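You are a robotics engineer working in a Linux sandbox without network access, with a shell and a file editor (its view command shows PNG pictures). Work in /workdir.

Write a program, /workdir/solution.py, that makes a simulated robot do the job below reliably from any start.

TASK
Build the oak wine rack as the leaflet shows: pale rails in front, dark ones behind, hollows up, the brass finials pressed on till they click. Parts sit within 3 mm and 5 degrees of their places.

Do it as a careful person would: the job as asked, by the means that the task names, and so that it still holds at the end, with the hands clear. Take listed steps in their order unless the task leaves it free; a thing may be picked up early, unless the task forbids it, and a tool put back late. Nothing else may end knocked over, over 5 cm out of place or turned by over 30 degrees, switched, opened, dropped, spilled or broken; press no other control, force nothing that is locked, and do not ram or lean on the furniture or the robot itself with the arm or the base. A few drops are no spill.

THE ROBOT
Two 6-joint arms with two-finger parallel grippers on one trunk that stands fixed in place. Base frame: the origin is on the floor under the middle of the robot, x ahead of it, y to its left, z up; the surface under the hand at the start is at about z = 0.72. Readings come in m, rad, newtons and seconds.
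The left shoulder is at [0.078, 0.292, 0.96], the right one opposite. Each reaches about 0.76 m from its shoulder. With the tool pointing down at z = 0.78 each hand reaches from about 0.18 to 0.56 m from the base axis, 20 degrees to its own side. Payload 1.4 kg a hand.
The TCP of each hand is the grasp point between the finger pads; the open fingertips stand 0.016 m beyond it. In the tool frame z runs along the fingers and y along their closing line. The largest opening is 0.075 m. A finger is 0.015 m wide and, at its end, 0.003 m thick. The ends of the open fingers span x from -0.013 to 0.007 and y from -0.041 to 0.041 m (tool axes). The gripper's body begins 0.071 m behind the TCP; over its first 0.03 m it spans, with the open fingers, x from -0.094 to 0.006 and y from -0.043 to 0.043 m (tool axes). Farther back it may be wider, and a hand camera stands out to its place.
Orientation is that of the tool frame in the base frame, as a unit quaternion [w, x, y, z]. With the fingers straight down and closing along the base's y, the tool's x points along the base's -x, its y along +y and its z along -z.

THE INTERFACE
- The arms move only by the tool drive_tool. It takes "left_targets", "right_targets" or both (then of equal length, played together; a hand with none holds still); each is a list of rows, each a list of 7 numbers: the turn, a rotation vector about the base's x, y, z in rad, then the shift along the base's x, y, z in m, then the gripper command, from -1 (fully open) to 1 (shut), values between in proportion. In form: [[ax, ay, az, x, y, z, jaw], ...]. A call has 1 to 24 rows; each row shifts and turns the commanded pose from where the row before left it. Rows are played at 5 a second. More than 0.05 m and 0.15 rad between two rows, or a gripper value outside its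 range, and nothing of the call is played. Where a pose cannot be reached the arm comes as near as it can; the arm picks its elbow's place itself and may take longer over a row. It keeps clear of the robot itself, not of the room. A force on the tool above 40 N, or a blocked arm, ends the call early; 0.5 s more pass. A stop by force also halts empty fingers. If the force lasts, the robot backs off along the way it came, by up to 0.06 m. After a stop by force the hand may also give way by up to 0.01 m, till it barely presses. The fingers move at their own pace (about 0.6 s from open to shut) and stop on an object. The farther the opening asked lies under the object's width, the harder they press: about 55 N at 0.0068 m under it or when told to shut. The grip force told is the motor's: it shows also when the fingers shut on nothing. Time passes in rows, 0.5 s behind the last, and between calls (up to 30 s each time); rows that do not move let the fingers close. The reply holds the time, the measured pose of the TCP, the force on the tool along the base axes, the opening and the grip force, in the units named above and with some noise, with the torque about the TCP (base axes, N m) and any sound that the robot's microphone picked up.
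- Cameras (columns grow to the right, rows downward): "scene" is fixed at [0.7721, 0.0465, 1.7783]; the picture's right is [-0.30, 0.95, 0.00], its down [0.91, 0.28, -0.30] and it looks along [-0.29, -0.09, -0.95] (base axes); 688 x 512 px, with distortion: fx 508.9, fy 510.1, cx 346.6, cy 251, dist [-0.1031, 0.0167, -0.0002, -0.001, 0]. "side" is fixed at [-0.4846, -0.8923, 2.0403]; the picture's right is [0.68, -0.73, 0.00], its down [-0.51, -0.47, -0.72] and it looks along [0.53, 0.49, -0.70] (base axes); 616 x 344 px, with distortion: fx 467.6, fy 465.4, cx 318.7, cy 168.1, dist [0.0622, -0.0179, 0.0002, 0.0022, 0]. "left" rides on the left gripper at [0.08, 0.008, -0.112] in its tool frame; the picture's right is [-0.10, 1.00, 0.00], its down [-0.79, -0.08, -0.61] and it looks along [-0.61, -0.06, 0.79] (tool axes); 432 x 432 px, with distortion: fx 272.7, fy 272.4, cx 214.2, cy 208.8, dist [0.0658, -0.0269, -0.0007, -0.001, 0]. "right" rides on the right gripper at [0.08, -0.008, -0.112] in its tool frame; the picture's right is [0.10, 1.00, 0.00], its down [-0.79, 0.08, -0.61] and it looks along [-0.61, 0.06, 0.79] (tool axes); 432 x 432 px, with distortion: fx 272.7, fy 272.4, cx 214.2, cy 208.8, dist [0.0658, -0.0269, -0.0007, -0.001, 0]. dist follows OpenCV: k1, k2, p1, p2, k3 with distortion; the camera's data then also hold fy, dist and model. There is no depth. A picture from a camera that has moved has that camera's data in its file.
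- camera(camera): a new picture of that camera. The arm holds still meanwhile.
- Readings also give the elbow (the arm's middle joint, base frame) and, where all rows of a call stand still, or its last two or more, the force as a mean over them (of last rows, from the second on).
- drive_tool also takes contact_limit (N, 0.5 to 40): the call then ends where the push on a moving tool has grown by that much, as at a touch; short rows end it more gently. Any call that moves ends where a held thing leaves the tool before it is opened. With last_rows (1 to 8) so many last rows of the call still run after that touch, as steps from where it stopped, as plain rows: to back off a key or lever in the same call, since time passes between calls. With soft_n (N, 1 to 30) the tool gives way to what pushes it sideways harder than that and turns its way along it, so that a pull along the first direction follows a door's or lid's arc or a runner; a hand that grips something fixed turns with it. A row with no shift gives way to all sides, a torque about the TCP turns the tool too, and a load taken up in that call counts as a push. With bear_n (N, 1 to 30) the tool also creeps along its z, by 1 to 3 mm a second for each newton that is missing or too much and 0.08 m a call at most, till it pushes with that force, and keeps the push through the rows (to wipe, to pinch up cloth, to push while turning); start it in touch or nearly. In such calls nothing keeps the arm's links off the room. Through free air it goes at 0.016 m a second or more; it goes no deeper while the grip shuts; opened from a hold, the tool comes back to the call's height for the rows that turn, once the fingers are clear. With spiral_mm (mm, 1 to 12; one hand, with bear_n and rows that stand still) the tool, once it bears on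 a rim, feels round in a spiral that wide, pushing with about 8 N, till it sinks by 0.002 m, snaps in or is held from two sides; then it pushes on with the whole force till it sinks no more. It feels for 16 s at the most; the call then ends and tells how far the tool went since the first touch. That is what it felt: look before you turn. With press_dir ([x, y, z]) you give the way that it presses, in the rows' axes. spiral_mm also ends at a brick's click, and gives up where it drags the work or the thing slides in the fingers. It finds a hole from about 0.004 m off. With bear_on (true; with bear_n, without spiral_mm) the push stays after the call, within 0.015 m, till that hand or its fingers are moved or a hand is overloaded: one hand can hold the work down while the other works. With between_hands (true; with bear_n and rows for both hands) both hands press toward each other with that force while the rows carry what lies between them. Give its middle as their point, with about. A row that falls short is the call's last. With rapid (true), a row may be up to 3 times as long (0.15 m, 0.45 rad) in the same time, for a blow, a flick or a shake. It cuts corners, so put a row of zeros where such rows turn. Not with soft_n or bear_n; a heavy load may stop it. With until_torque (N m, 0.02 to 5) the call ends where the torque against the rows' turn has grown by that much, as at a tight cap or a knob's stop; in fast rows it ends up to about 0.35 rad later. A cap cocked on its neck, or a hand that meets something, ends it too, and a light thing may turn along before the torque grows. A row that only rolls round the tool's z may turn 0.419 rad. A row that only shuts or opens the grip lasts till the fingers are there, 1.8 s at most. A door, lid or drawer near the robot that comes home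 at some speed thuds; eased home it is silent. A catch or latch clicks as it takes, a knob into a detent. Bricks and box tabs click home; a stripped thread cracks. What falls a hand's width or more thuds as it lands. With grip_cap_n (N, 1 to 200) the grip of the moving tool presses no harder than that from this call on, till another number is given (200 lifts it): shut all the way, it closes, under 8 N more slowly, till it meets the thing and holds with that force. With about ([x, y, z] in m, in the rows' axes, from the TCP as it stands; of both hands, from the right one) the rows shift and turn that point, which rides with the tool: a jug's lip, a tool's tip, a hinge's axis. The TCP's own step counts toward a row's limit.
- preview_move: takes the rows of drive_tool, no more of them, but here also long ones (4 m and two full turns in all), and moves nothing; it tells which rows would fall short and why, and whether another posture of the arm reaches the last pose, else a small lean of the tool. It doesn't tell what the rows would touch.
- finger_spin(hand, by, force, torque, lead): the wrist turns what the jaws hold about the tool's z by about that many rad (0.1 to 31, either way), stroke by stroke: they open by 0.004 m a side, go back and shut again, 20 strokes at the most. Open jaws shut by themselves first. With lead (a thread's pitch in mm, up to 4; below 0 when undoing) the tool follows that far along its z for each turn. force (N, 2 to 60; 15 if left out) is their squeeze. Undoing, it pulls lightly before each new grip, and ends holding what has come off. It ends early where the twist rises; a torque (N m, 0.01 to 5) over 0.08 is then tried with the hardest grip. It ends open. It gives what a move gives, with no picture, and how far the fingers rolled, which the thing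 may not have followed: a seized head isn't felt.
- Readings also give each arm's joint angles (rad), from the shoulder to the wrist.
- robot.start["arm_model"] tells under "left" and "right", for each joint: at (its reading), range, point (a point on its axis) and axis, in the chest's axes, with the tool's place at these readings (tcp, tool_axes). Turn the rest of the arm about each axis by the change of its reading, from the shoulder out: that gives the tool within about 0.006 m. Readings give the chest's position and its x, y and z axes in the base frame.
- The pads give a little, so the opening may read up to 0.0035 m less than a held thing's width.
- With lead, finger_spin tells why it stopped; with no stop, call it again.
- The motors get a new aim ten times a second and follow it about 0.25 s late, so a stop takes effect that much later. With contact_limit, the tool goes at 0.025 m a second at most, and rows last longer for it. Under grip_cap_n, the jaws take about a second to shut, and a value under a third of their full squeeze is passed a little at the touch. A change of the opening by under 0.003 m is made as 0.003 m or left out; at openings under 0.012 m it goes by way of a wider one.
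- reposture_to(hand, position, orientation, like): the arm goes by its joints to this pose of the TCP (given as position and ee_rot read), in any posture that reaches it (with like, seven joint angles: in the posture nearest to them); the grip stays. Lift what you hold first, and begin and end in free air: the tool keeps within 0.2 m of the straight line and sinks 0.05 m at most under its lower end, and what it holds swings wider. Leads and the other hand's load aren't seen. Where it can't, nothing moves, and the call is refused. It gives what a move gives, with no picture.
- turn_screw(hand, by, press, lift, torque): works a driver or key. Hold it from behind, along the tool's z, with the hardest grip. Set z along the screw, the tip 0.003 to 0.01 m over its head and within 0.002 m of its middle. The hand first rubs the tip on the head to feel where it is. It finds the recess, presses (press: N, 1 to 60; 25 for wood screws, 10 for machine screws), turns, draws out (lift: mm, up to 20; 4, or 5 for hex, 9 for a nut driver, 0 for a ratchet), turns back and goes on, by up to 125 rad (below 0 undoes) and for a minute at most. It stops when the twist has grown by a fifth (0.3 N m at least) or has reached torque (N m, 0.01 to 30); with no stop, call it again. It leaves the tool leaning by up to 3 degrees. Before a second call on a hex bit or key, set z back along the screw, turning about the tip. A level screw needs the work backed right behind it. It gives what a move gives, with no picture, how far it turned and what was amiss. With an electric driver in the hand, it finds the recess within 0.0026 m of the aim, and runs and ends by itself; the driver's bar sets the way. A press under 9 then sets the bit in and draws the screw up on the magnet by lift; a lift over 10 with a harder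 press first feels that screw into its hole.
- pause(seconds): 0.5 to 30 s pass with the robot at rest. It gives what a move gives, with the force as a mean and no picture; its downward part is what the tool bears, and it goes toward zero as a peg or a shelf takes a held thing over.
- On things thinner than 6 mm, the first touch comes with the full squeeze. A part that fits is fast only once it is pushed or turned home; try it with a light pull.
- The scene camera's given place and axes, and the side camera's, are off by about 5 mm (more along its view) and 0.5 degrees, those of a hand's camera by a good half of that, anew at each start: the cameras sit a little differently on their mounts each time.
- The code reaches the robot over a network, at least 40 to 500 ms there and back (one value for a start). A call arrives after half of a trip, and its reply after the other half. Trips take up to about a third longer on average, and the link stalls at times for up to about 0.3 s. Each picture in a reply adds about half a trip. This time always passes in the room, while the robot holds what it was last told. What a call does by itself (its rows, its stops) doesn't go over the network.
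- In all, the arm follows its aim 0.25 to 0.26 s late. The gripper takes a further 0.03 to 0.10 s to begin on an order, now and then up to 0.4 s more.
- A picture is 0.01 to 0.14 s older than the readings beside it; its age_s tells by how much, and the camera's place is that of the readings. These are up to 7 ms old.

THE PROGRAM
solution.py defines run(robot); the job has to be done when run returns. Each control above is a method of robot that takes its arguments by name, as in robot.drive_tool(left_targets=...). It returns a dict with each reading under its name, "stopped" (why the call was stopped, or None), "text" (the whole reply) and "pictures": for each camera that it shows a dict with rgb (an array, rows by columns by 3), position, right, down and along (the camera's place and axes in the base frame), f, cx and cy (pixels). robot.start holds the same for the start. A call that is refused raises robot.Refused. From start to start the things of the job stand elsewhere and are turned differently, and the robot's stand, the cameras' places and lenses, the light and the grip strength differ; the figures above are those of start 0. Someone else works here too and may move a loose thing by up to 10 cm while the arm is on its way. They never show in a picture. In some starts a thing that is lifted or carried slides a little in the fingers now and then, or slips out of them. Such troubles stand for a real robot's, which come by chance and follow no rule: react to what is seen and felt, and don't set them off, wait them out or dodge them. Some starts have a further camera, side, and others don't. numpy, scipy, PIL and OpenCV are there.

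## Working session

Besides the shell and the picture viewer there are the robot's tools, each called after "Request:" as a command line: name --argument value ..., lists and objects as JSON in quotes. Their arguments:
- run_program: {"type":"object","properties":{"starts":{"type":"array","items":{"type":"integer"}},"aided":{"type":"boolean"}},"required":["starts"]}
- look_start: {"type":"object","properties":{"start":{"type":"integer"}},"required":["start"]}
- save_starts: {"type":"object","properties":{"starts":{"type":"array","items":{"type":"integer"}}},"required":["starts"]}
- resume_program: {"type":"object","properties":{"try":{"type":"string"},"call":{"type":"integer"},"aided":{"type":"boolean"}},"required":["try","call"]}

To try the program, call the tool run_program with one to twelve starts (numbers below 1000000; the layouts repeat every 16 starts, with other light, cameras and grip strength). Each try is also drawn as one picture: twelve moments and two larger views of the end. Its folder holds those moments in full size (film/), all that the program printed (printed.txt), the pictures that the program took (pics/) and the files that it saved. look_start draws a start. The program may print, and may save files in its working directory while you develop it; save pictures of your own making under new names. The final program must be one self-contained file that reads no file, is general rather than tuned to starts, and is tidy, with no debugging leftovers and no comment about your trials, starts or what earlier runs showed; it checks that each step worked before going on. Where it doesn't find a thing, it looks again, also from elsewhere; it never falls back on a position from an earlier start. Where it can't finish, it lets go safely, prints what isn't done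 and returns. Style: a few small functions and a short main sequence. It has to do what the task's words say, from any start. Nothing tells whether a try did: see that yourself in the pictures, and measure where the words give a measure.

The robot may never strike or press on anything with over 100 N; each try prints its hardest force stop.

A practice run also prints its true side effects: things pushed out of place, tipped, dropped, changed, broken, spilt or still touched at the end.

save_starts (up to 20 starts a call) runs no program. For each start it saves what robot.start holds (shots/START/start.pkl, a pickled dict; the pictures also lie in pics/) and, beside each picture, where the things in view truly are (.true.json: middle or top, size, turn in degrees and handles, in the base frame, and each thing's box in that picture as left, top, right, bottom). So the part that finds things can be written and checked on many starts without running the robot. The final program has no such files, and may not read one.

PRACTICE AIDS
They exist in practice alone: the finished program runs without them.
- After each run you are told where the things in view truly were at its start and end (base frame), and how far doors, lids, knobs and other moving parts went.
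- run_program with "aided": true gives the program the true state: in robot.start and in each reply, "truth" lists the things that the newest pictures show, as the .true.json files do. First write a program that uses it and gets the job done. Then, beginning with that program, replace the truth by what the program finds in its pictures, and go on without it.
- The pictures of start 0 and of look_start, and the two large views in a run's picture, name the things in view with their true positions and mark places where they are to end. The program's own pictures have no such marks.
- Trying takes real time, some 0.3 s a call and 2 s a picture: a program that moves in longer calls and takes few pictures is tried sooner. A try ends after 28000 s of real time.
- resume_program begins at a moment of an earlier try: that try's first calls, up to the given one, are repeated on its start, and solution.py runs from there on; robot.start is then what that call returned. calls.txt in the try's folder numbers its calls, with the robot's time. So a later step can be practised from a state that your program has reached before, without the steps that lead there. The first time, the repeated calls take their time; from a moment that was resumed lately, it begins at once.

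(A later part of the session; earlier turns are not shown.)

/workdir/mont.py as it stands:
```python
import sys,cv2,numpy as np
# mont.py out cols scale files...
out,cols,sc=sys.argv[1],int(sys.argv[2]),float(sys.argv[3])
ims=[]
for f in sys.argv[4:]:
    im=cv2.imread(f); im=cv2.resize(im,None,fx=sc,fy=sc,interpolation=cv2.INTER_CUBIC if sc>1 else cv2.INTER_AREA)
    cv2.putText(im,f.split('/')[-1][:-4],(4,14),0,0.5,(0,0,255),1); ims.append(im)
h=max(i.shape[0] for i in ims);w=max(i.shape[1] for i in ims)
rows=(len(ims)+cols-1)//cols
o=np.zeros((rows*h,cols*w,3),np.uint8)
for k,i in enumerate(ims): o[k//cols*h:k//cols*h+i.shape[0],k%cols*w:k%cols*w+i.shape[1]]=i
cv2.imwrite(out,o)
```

```bash
cd /workdir && cat runs/008_start14/log.txt | cut -c1-230
```

```text
left 0.8672019765287214 [-0.88 -1.16 -1.78  0.35  1.37  0.07]
right 0.8668965517241379 [ 1.57  1.41 -0.11 -0.56  4.84  0.56]
  travel left left [ 3.15  9.28 -8.16  7.01  2.23  1.57] cpu 0.0 clock 6.1
 look#2 ['left'] [np.float64(0.83)] l d[  2.89  -4.44  -1.15 -19.25  -1.03  -3.47]
  travel right left [-0.39  3.51  7.03 -5.99 -2.9   5.88] cpu 0.0 clock 11.8
 look#3 ['right'] [np.float64(0.81)] r d[-1.87 -1.68 -0.79 10.45 11.66  0.21]
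== dark rail [0, 1] r p[0 0 9] z[ 0.5  0.  -0.9] y[0. 1. 0.] c0.48 s0 r p[0 0 9] z[ 0.5  0.  -0.9] y[0. 1. 0.] c0.27 s10
  travel left left [ 0.7  -2.57  3.87 -8.7  -0.99 -1.17] cpu 0.0 clock 15.1
  travel right left [ 0.37 -3.26 -7.91  1.4  -2.14 -3.61] cpu 0.0 clock 18.9
 look#4 ['right'] [np.float64(0.87)] r d[  4.24  -9.9   -2.12 -24.44   8.75  -2.34] | dark rail 0.74 d[ 0.17 -0.08 -0.37  0.35 -4.78 -2.19] est-true [ 0.5   0.26 -0.34] tilt 0
  slide [ 11.54  12.26 -19.48] left [-1.57 -0.03  0.44  3.08  2.77  3.85] F [-0.3, -1.5, 1.8] w 43.9
 look#5 ['right'] [np.float64(0.88)] r d[0.4  0.65 0.12 2.33 1.48 0.29] | dark rail 0.85 d[-0.04 -0.06  0.01  0.1   1.35 -0.01] est-true [ 0.46  0.2  -0.33] tilt 0
  slide [  7.07  -0.75 -15.22] left [ 0.08 -3.36  0.56 -1.72  3.23 -1.51] F [-2.1, -0.3, 0.0] w 43.9
   step want [-7.87  0.    0.    0.    0.   -9.02] got [ -7.5    2.15  -5.73   0.27   2.75 -13.32] lead [-8.   10.73 -6.1  -8.56 10.66 -7.08] F [-1.3, 0.3, 0.6]
   step want [-1.66  0.    0.   11.38  0.    4.42] got [-3.59 -0.   -0.73 13.53  2.29  6.58] lead [-6.06 10.73 -5.37  8.89  8.38  3.79] F [-2.0, -0.2, 1.2]
  settle [ 0.08 -3.36  0.56 -0.1   0.19 -0.09] -> [-0.79  0.04  0.8   0.12 -0.32 -0.07]
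  slide [ 0.  0. 40.] left [  1.67   0.58   1.47   2.22 -10.03   0.56] F [-1.1, -0.2, -2.6] w 23.4
 look#6 ['right'] [np.float64(0.89)] r d[ 0.11 -0.15 -0.58  1.05  0.76 -1.56] | dark rail 0.89 d[ 0.58 -0.12 -0.25 -3.78 -2.42  1.7 ] est-true [ 0.29  0.52 -1.05] tilt 1
  travel right left [-0.72 -2.19 -4.18 -0.42  4.53 -0.28] cpu 0.7 clock 38.8
 look#7 ['right', 'scene'] [np.float64(0.85), np.float64(0.91)] r d[-0.64 -1.72  0.75 -4.37  0.71  0.04] | dark rail 0.87 d[-0.66 -2.05  0.98 -4.25  3.72 -0.92] est-true [ 0.16 -0.07  0.77] tilt 1
  slide [ -0.23   5.98 -12.77] left [  0.87   3.25   3.43   8.2  -11.74   1.87] F [0.5, 0.2, 1.0] w 23.4
 look#8 ['right', 'scene'] [np.float64(0.78), np.float64(0.91)] r d[-0.25 -0.34 -1.06  0.1   1.75  0.91] | dark rail 0.84 d[-0.27 -0.36 -1.03  0.36  1.42  0.12] est-true [-0.23  0.32  0.54] tilt 1
   step want [  4.66   0.     0.   -15.47   0.     0.  ] got [  6.17  -1.56  13.96 -27.05  -0.6   -0.39] lead [  7.16   7.8    3.63 -11.18   9.14  -3.62] F [1.4, -0.6, 1.2]
   step want [ 0.   -9.91  0.    0.    0.    0.  ] got [-0.27 -1.53  0.16 -0.63  0.42  0.3 ] lead [  7.43 -22.84   3.47 -10.55   8.72  -3.92] F [1.9, 0.0, -1.2]
   step want [ 0.   -8.91  0.    0.    0.    2.99] got [ 0.44 -0.74 -1.42  1.95 -0.14  0.46] lead [  6.99 -31.01   4.9  -12.5    8.86   8.48] F [0.2, 0.8, -1.4]
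   step want [ 0.   -8.19  0.    0.    0.    2.91] got [  0.77 -14.66   6.95  -6.4   -0.14   5.7 ] lead [  6.23 -24.53  -2.05  -6.1    9.     5.69] F [2.2, 0.8, -1.3]
   step want [ 0.    0.    0.    0.   -2.94  0.  ] got [ 0.37 -3.44  3.52  0.44 -4.72  2.31] lead [  5.86 -21.09  -5.57  -6.54  -6.72   3.38] F [-0.9, -0.4, -0.8]
   step want [ 0.    5.07  0.   -4.89 -3.46  0.  ] got [  1.09   7.67   3.67 -15.1   -6.3    2.33] lead [ 4.76 11.85 -9.24  3.67 -3.88  1.05] F [-1.2, -1.2, 0.5]
   step want [ 0.    0.    0.    6.16  0.   -3.09] got [  0.09   7.45 -12.52  23.92   1.06  -7.19] lead [ 4.67  4.41  3.28 -6.71 -4.94 -1.85] F [-0.7, -0.8, -0.3]
   step want [ 0.   -4.76  0.   -5.46  0.    0.  ] got [ 0.23 -1.67 -0.25  0.03 -1.17 -2.47] lead [  4.44 -17.54   3.53 -12.2   -3.77   0.62] F [0.8, 0.7, -0.7]
   step want [ 0.   -4.68  0.   -4.82  0.    0.  ] got [ 0.24  1.86 -1.23 -7.37 -0.44  0.29] lead [  4.2  -24.08   4.76  -9.66  -3.33   0.33] F [2.0, -0.1, -1.0]
   step want [ 0.   -4.17  0.    0.    0.    2.79] got [ 0.28 -3.53  6.51 -5.66 -2.22  2.02] lead [  3.92 -24.73  -1.74  -4.    -1.11   6.72] F [-0.2, -0.6, -1.2]
  settle [ 1.61  2.99  0.45  0.96  2.74  0.94  0.31 -0.53] -> [-0.57 -0.19  0.69 -0.31 -0.29  0.84  0.1   0.47]
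 look#9 ['right', 'scene'] [np.float64(0.81), np.float64(0.91)] r d[ 0.16  0.09 -0.37 -0.24 -0.38 -0.89] | dark rail 0.86 d[ 0.15  0.11 -0.38 -0.13  0.21 -1.3 ] est-true [-0.02 -0.29  0.91] tilt 1
   step want [ 0.   -5.48  0.    0.    0.    4.78] got [ 2.43 -2.02 -5.57  2.29 -0.25  7.69] lead [  3.57 -28.15   4.04  -5.86  -3.15   3.48] F [0.9, 0.5, -1.6]
   step want [ 0.   -5.7   7.52  0.    0.   -5.63] got [ 0.52 -5.38 13.09 -2.76 -2.27 -5.49] lead [  3.05 -28.46   6.32  -3.1   -0.88  -6.09] F [2.2, 1.5, -0.1]
   step want [ 0.    0.    0.    0.    0.   -5.74] got [ 0.1  -0.56  0.65 -0.14 -0.04  0.11] lead [  2.94 -27.91   5.67  -2.96  -0.85 -11.93] F [2.8, 1.2, -1.7]
   step want [ 0.    0.    0.    0.    0.   -6.16] got [ -0.09  -0.81   1.6   -0.43   0.42 -11.89] lead [  3.04 -27.1    4.07  -2.52  -1.27  -6.21] F [2.9, 1.2, -0.8]
   step want [ 0.    0.    0.   -3.28  0.    7.21] got [-0.08 -0.59  1.93 -5.43 -0.56  8.14] lead [  3.11 -26.5    2.14  -8.9   -0.7    5.01] F [2.5, 1.1, -1.0]
   step want [0.   0.   0.   0.   0.   2.86] got [ 0.   -0.11 -0.2   0.31  0.    0.  ] lead [  3.11 -26.39   2.34  -9.21  -0.7    7.87] F [2.4, 1.2, -0.8]
   step want [0.   0.   0.   0.   0.   2.86] got [-0.16 -1.57  3.28 -2.67  0.95  6.15] lead [  3.27 -24.83  -0.94  -6.54  -1.66   4.58] F [1.2, 0.6, -1.0]
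   step want [ 0.    0.    0.    0.    0.   -3.09] got [ 0.04 -0.19  0.08 -1.06 -1.15 -4.29] lead [  3.22 -24.64  -1.02  -5.47  -0.5   -4.76] F [0.7, 0.4, -1.6]
   step want [ 0.    0.    0.    0.    0.   -0.91] got [-0.89  0.86 -1.86  1.77  2.2  -0.67] lead [  4.12 -25.5    0.84  -7.25  -2.7   -4.99] F [-0.3, -0.4, -0.9]
   step want [ 0.    0.    0.    0.    0.   -0.26] got [-0.1   0.23 -1.26  1.07  0.04 -0.11] lead [  4.22 -25.73   2.09  -8.31  -2.74  -5.15] F [-0.2, 0.1, -1.5]
  settle [-0.65 -0.31  0.79 -0.58 -0.41  0.96  0.1   0.46] -> [ 0.14 -0.31  0.28  0.07 -0.38  0.25 -0.02  0.66]
 look#10 ['right', 'scene'] [np.float64(0.81), np.float64(0.91)] r d[ 0.18  0.06 -0.22 -0.41 -1.51  0.78] | dark rail 0.86 d[ 0.19  0.07 -0.22 -0.38 -1.42  0.42] est-true [-0.37  0.08  0.85] tilt 1
   step want [ 0.   19.36  0.    0.    0.    0.  ] got [ 2.26 13.33 -4.83  5.6  -2.21 -1.53] lead [  3.43  20.48   5.12 -11.01   0.02  -3.98] F [-3.3, -1.5, 1.4]
   step want [ 0.   10.59  0.    0.    0.    0.  ] got [-0.37  5.03 -8.05  6.74  4.06 -3.48] lead [  3.8   26.04  13.17 -17.76  -4.04  -0.5 ] F [-1.9, -2.3, 4.2]
  slide [ 0.46 -0.2   8.82] left [ 2.2  -1.27 -0.12  1.35 -5.84 -7.27] F [-0.8, -0.2, -2.4] w 23.4
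 look#11 ['right', 'scene'] [np.float64(0.8), np.float64(0.91)] r d[ 0.33 -0.2   0.75  2.55 -0.44 -2.41] | dark rail 0.82 d[ 0.34 -0.17  0.74  3.1  -0.02 -2.57] est-true [0.1  0.09 0.86] tilt 0
   step want [ -3.65  13.11 -13.63   0.     0.     0.  ] got [ -2.34  16.7  -17.99   9.16  -0.45   2.81] lead [-5.14 10.86 -8.82 -2.54  8.01  2.92] F [-2.6, -0.6, -0.8]
   step want [ 0.    0.    0.   -6.   -3.66  0.  ] got [-0.89  4.33 -4.7  -4.57 -4.72 -0.49] lead [ -4.25   6.52  -4.12 -12.48  -7.44   3.41] F [-2.7, -0.6, -0.6]
  settle [ 2.36  0.11 -0.75  2.86 -0.03 -0.86 -0.07 -0.23] -> [ 0.1  -0.02  0.26 -0.29 -0.12  0.32  0.04 -0.35]
 look#12 ['right', 'scene'] [np.float64(0.81), np.float64(0.91)] r d[ 1.22 -0.78 -0.12 -0.23 -1.89 -2.32] | dark rail 0.85 d[ 1.23 -0.78 -0.12  0.17 -1.7  -2.56] est-true [ 0.25 -0.15  0.87] tilt 0
   step want [0.   0.   0.   0.   7.03 0.  ] got [ 1.48  2.37 -5.91  1.51  8.78 -0.75] lead [ -3.99   2.68   3.07 -13.39   6.75   4.38] F [-0.7, 0.0, -1.0]
   step want [0.   0.   0.   7.63 2.6  0.  ] got [ 0.28  0.56 -1.61 22.02 -1.23  0.74] lead [-4.27  2.12  4.68 -3.34 10.58  3.64] F [-1.3, -0.5, -1.6]
   step want [  0.     0.     0.   -11.82   2.5    0.  ] got [-1.15 -0.35  0.94 -6.3   1.92 -0.88] lead [ -3.12   2.47   3.74 -16.58  11.16   4.52] F [-1.1, 0.3, -0.9]
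   step want [ 0.    0.    0.   -7.62  0.    0.  ] got [  0.65   0.37  -1.38 -10.61  -1.76   1.78] lead [ -3.77   2.1    5.13 -13.59  12.92   2.75] F [1.0, 1.3, -1.2]
   step want [0.   0.   0.   0.   1.93 0.  ] got [-1.99  3.53 -0.94  1.4   7.95 -0.15] lead [ -1.79  -1.43   6.06 -14.99   6.89   2.9 ] F [0.5, 0.6, 0.1]
   step want [ 0.   -6.16  5.04  0.    0.   -3.  ] got [ 0.49 -3.69 11.11 -7.94 -0.32 -8.29] lead [ -2.28 -16.92  -0.01  -7.05   7.21  -0.66] F [2.1, 1.4, -1.0]
   step want [ 0.   -6.09  0.    0.    0.    5.33] got [ 0.34 -2.42  3.52 -2.77 -1.04  6.48] lead [ -2.61 -20.59  -3.54  -4.28   8.25   4.8 ] F [1.4, 0.6, -0.6]
   step want [ 0.   -5.41  0.    0.    0.    1.95] got [-0.33  0.41 -5.52  3.14  0.44  0.25] lead [ -2.28 -26.41   1.98  -7.42   7.81   6.51] F [-0.6, 0.1, -1.8]
   step want [ 0.   -6.39  5.    0.    0.    0.  ] got [-0.84 -5.86 14.69 -2.37  0.69  0.58] lead [ -1.44 -26.93   2.21  -5.05   7.12   5.92] F [1.6, 1.0, -0.9]
   step want [ 0.   -4.7   0.   -5.97  0.    0.  ] got [-0.49 -3.25  0.5  -5.55  1.49  1.89] lead [ -0.95 -28.38   1.7  -11.46   5.63   4.03] F [2.3, 1.7, -2.1]
  settle [-0.61  0.51  0.3  -1.39  0.41  0.34  0.03 -0.28] -> [ 0.43 -0.13  0.58  0.25  0.06 -0.03 -0.39 -0.54]
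 look#13 ['right', 'scene'] [np.float64(0.79), np.float64(0.91)] r d[-0.58 -0.5  -0.77 -0.16  3.12  1.2 ] | dark rail 0.82 d[-0.61 -0.53 -0.75 -0.01  3.54  0.98] est-true [-0.18 -0.1   0.28] tilt 1
   step want [ 0.    0.    0.   -4.02  0.    0.  ] got [ 1.57  1.72 -4.03  1.6   0.93  1.01] lead [ -0.93 -30.65   7.13 -18.75   5.05   5.47] F [1.3, 0.4, -1.6]
   step want [ 0.    0.    0.    0.    0.   -3.18] got [ 0.59 -2.3   3.87 -3.26 -2.68 -5.36] lead [ -1.52 -28.35   3.26 -15.49   7.74  -3.76] F [1.0, 0.2, -2.1]
   step want [ 0.    0.    0.    0.   -2.59  0.  ] got [-0.61 -2.7   3.49 -4.87 -2.99 -1.56] lead [ -0.91 -25.65  -0.23 -10.63  -8.11  -2.2 ] F [-0.7, -0.3, -1.4]
   step want [ 0.    0.    0.    0.   -2.08  3.8 ] got [ 0.57  1.94 -5.14  3.93 -2.89  2.82] lead [ -1.48 -27.59   4.92 -14.56  -7.29   6.93] F [0.5, 0.4, -1.8]
   step want [0.   0.   0.   0.   0.   4.61] got [ -0.98  -3.59   8.08 -10.37   0.11   7.88] lead [ -0.5  -24.    -3.16  -4.19  -7.4    3.66] F [2.6, 1.3, -0.6]
   step want [0.   0.   0.   0.   0.   0.66] got [-0.1   0.47 -0.9   0.47  0.03 -0.11] lead [ -0.4  -24.47  -2.26  -4.66  -7.44   4.42] F [2.6, 1.5, -1.3]
   step want [0.   0.   0.   0.   0.   0.66] got [-0.17 -0.35  0.24  0.19  0.06 -0.18] lead [ -0.23 -24.13  -2.5   -4.85  -7.49   5.26] F [2.3, 1.1, -0.5]
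   step want [0.   0.   0.   0.   0.   0.66] got [-0.17 -0.24  0.45 -0.13  0.06 -0.18] lead [ -0.06 -23.88  -2.95  -4.73  -7.55   6.1 ] F [3.0, 1.9, -1.1]
   step want [0.   0.   0.   0.   0.   0.67] got [ 0.   -0.1  -0.21  0.31  0.    0.  ] lead [ -0.06 -23.78  -2.74  -5.04  -7.55   6.77] F [3.2, 1.6, -0.9]
   step want [0.   0.   0.   0.   0.   0.68] got [-0.3  -2.67  5.15 -4.47  0.43  0.28] lead [  0.24 -21.11  -7.9   -0.57  -7.98   7.17] F [2.8, 1.0, -0.9]
  settle [ 0.66  0.15  0.79  0.67  0.35  0.18 -0.39 -0.68] -> [-0.25 -0.17  0.51 -0.56  0.1  -0.35 -0.56 -0.24]
 look#14 ['right', 'scene'] [np.float64(0.82), np.float64(0.91)] r d[ 1.08 -0.96 -0.11 -1.57 -1.59 -3.75] | dark rail 0.86 d[ 1.08 -0.97 -0.09 -1.34 -1.75 -4.02] est-true [-0.37 -0.48  0.63] tilt 1
   step want [ 5.91  0.    0.    4.38 -7.16 -4.7 ] got [  6.46  -0.51  -7.95  18.19 -10.87  -6.34] lead [  3.27 -21.92   1.16  -2.77  -3.7   -4.3 ] F [-0.4, 0.1, -0.9]
   step want [ 7.17  0.    0.   -5.57  0.   -2.62] got [  4.23   0.51  -1.95 -11.45   0.69  -2.81] lead [  6.21 -22.43   3.11  -5.18  -4.39  -4.11] F [1.7, 0.6, -0.6]
   step want [3.07 0.   5.72 0.   0.   0.  ] got [ 4.54 -4.    7.45 11.21 -0.19 -2.  ] lead [  4.75 -18.43  10.17 -16.39  -4.2   -2.11] F [0.7, 0.2, -0.2]
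   step want [ 0.    0.    0.   -7.76 -4.    0.  ] got [ -0.2   -0.3    8.94 -19.7   -0.96  -0.66] lead [  4.95 -18.13   1.23  -4.45  -7.24  -1.45] F [1.0, 0.9, -0.3]
   step want [ 0.    0.    0.    0.   -3.46  4.  ] got [-0.51  1.03 -1.79  1.33 -3.01  4.7 ] lead [  5.46 -19.17   3.02  -5.78  -7.69   5.25] F [-0.3, -0.4, -1.0]
  settle [-0.71  0.53  0.5  -1.68  0.77 -0.29 -0.5  -0.17] -> [-0.26 -0.16  0.26 -0.   -0.23  0.24 -0.01  0.21]
   step want [ 0.  19.9  0.   0.   0.   0. ] got [-0.13 24.8  -4.12 -1.18 -1.32  0.88] lead [ 5.59  9.55  7.15 -4.6  -6.37  4.37] F [-2.1, -1.1, -1.2]
  slide [  0.78   0.58 -24.15] left [ 0.31  0.51  3.6   5.07 -2.84  1.82] F [0.4, -0.1, 0.9] w 23.4
  slide [  0.1  -21.84  39.34] left [  3.47  -0.5    5.83  11.16 -15.55  -0.11] F [2.8, 1.7, -1.2] w 44.6
 look#15 ['right', 'scene'] [np.float64(0.77), np.float64(0.92)] r d[-0.44 -0.24 -0.21  1.07  2.74  1.92] | dark rail 0.88 d[-0.55 -0.3   0.78  1.91  1.49 -1.87] est-true [-0.55 -0.3   0.78] tilt 0
== pale rail [2, 3] l p[0 0 9] z[ 0.  0. -1.] y[0. 1. 0.] c0.32 s0 l p[0 0 9] z[ 0.  0. -1.] y[0. 1. 0.] c0.24 s10
  travel right left [-5.82  4.21 -6.96 -6.98  0.88 -6.84] cpu 0.0 clock 142.7
  travel left left [-1.47 -1.85  8.52  3.79  0.24  0.31] cpu 0.0 clock 146.6
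 look#16 ['left'] [np.float64(0.93)] l d[ 1.32 -0.66 -1.36  0.11  0.47 -4.02] | pale rail 0.98 d[-0.    0.08 -0.06 -0.86  0.94 -2.57] est-true [ 0.23 -0.23  0.35] tilt 0
  slide [ -5.82  -1.17 -26.42] left [ 1.33 -0.22  1.42 -1.71  0.17 -0.57] F [0.9, -1.0, 1.1] w 43.9
 look#17 ['left'] [np.float64(0.89)] l d[-0.34  0.58 -0.49  2.22  2.78 -1.15] | pale rail 0.94 d[-0.11  0.04 -0.04 -0.65 -0.66 -0.31] est-true [ 0.12 -0.19  0.31] tilt 0
  slide [  1.53  -0.74 -16.13] left [ 2.54 -1.18  2.52 -5.71 -6.94  0.14] F [0.1, 0.6, 0.8] w 43.9
   step want [ 0.   -8.16  0.   -4.38 -2.25  0.  ] got [ 0.14 -5.36  7.43 -9.49 -4.05 -1.8 ] lead [ -1.49 -17.25  -1.46  -3.94  -8.02  -2.78] F [1.9, -0.3, -1.5]
   step want [ 0.   -9.22  0.   -3.2   0.    0.  ] got [ 0.51 -5.73 -3.34  0.24 -1.61  0.6 ] lead [ -2.   -20.75   1.87 -14.49  -6.42  -3.38] F [0.4, -0.8, -0.7]
  settle [ 2.54 -1.18  2.52 -0.34 -0.42  0.01] -> [1.22 0.2  0.8  0.19 0.2  0.01]
  slide [ 0.  0. 40.] left [ 0.24  0.27  1.15 -0.14 -2.59 -0.23] F [0.6, -1.1, -2.3] w 23.8
 look#18 ['left'] [np.float64(0.91)] l d[ 0.65 -0.4  -0.53 -0.76 -1.82 -0.1 ] | pale rail 0.93 d[ 1.01 -0.31 -0.25  1.72 -7.95 -0.6 ] est-true [-0.13  0.28 -0.09] tilt 0
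  travel left left [-1.54 -2.02 -2.31  2.27  6.04  3.25] cpu 0.1 clock 167.4
 look#19 ['left', 'scene'] [np.float64(0.8), np.float64(0.89)] l d[-0.21 -0.02 -0.66  1.13  2.54  0.2 ] | pale rail 0.78 d[-0.2   0.04 -0.7   2.07  3.3   0.41] est-true [-0.08 -0.21 -0.3 ] tilt 1
  slide [  0.01  -0.8  -12.71] left [ 1.1  -0.55  3.2  -1.93 -9.41 -2.26] F [1.0, -0.2, 0.3] w 23.8
 look#20 ['left', 'scene'] [np.float64(0.8), np.float64(0.88)] l d[-0.63  0.95 -0.65  5.    2.44 -2.23] | pale rail 0.79 d[-0.66  1.01 -0.71  5.67  3.8  -2.52] est-true [ 0.15 -0.43  0.09] tilt 1
   step want [  0.    -5.34   0.   -12.4    2.67   0.  ] got [ -1.92  -2.57   8.42 -19.74   7.94  -3.06] lead [ -3.93 -17.22   4.98  -6.37   6.83   8.66] F [-0.1, -0.5, -1.7]
   step want [-1.33 -8.14  0.    0.    0.    0.  ] got [-0.95 -3.95  2.81 -5.09 -1.54  6.18] lead [ -4.3  -21.41   2.17  -1.28   8.37   2.48] F [1.2, -2.5, -0.8]
   step want [ 0.   -5.71  0.    0.    0.   -5.56] got [-0.   -5.16  1.35 -2.08  0.78 -8.41] lead [ -4.3  -21.95   0.83   0.8    7.59  -3.09] F [1.8, -1.8, -0.7]
   step want [ 0.    0.    0.    0.    0.   -1.22] got [-0.04 -0.53  0.93 -0.4   0.   -0.04] lead [ -4.26 -21.42  -0.1    1.2    7.59  -4.27] F [1.7, -1.5, -1.7]
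  settle [ 2.09 -2.09  0.3   1.62 -1.43  0.78 -0.3  -0.53] -> [-0.21  0.19  0.5  -0.21  0.16  0.08  0.27  0.29]
 look#21 ['left', 'scene'] [np.float64(0.79), np.float64(0.88)] l d[-0.99  0.46 -0.77  3.73  3.16 -1.94] | pale rail 0.79 d[-1.03  0.5  -0.78  4.08  3.69 -2.34] est-true [-0.08  0.34  0.18] tilt 0
   step want [ 0.   24.99  0.    0.    0.    0.  ] got [ -2.06  20.87   4.05 -12.69   3.84  -2.73] lead [-2.56 18.56 -2.57  9.71  5.11 -3.84] F [-0.2, 1.2, 1.6]
  slide [  1.05  -0.15 -25.64] left [ 0.62 -0.26  3.55 -1.44  2.6   0.12] F [0.2, -0.1, 0.0] w 23.8
  slide [-0.01  0.05 45.  ] left [ 1.11 -0.29  0.75 -1.26 -0.94 -0.17] F [-0.2, -0.2, -0.4] w 43.6
 look#22 ['left', 'scene'] [np.float64(0.86), np.float64(0.88)] l d[0.8  0.12 0.69 0.66 0.44 0.68] | pale rail 0.93 d[-0.05  0.53  1.2   8.83  0.37 -3.46] est-true [-0.05  0.53  1.2 ] tilt 0
== post [0] l p[ 0  0 20] z[-0.3  0.  -1. ] y[-0. -1. -0.] c0.00 s0 l p[ 0  0 20] z[-0.3  0.  -1. ] y[-0. -1. -0.] c0.01 s0
  travel right left [ -0.22 -13.21   8.25   6.04   2.64  -0.06] cpu 0.0 clock 194.1
  travel left left [ -2.36  -3.98 -10.23   4.37   1.82  -2.19] cpu 0.1 clock 201.0
 look#23 ['left'] [np.float64(0.83)] l d[-0.41  0.31  0.76 -0.09  7.28 -0.64] | post 0.65 d[ 0.54  0.05 -0.39  0.34 -0.37 -0.01] est-true [ 1.16 -0.01 -0.44] tilt 0
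  slide [ 10.88   2.65 -24.46] left [  3.53   0.74   2.45   2.01 -10.7    2.44] F [-0.9, -0.3, 0.8] w 43.6
 look#24 ['left'] [np.float64(0.82)] l d[ 0.24 -0.21 -0.46 -1.34  0.37  1.59] | post 0.54 d[ 0.38 -0.01 -0.5  -0.62  1.51  0.25] est-true [ 1.57 -0.01 -0.94] tilt 0
  slide [  8.21   2.18 -14.98] left [ 1.8   0.87  1.95  2.67 -6.28 -2.18] F [-1.0, 0.6, 0.8] w 43.6
   step want [ 0.   -9.3   0.    0.    0.    4.23] got [  1.58 -14.11  -1.92  -6.27  -1.31   3.73] lead [ 1.74 -9.64 -1.8  -4.38  2.46  6.44] F [1.0, 0.7, -0.8]
   step want [0.   0.   0.   6.91 0.   2.46] got [-1.45 -4.42  0.3  11.64  2.76  2.8 ] lead [ 3.19 -5.22 -2.1   6.32 -0.3   6.1 ] F [0.3, -0.4, -0.2]
   step want [ 0.    8.18  0.   -5.4   0.    0.  ] got [  0.65   8.48   0.98 -13.27  -2.94   2.31] lead [ 2.54 14.14 -3.08 -3.19  2.63  3.78] F [-0.4, -0.4, 0.9]
   step want [ 0.    0.    0.    6.95  0.   -3.61] got [-0.1   2.61  1.59  8.29  0.02 -4.21] lead [ 2.65 11.54 -4.67  9.72  2.62 -5.34] F [-0.2, -0.2, 0.2]
  settle [ 1.8   0.87  1.95  0.16 -0.38 -0.13] -> [ 0.77 -0.1   0.38 -0.1   0.06  0.05]
  slide [ 0.  0. 40.] left [-0.49 -0.26 -1.7  -0.12  2.19 -1.35] F [-0.2, 0.5, -1.4] w 22.4
 look#25 ['left'] [np.float64(0.81)] l d[ 2.23  0.31 -3.32  1.88 -2.09  0.79] | post 0.57 d[  3.21   0.29  -6.42   5.43 -30.98   0.51] est-true [ 4.56  0.66 -6.66] tilt 0
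  travel left left [  2.12  -7.5    9.59  -1.91   3.95 742.59] cpu 0.0 clock 231.6
 look#26 ['left', 'scene'] [np.float64(0.82), np.float64(0.91)] l d[-1.04 -0.18  0.11 -3.19  8.74 -7.33] | post 0.55 d[-0.94 -0.17 -0.06 -9.21  8.01 -6.01] est-true [-2.59 -1.6  -6.71] tilt 10
```

```bash
cd /workdir && R=runs/008_start14 && python mont.py v/m.png 3 0.9 $R/o/023* $R/o/024* $R/o/025* && python mont.py v/m2.png 1 1.0 $R/o/026* && tail -5 $R/calls.txt | cut -c1-600
```

```text
138 219.5 s camera
139 226.7 s drive_tool
140 231.6 s drive_tool
141 231.9 s camera
142 232.4 s camera
```

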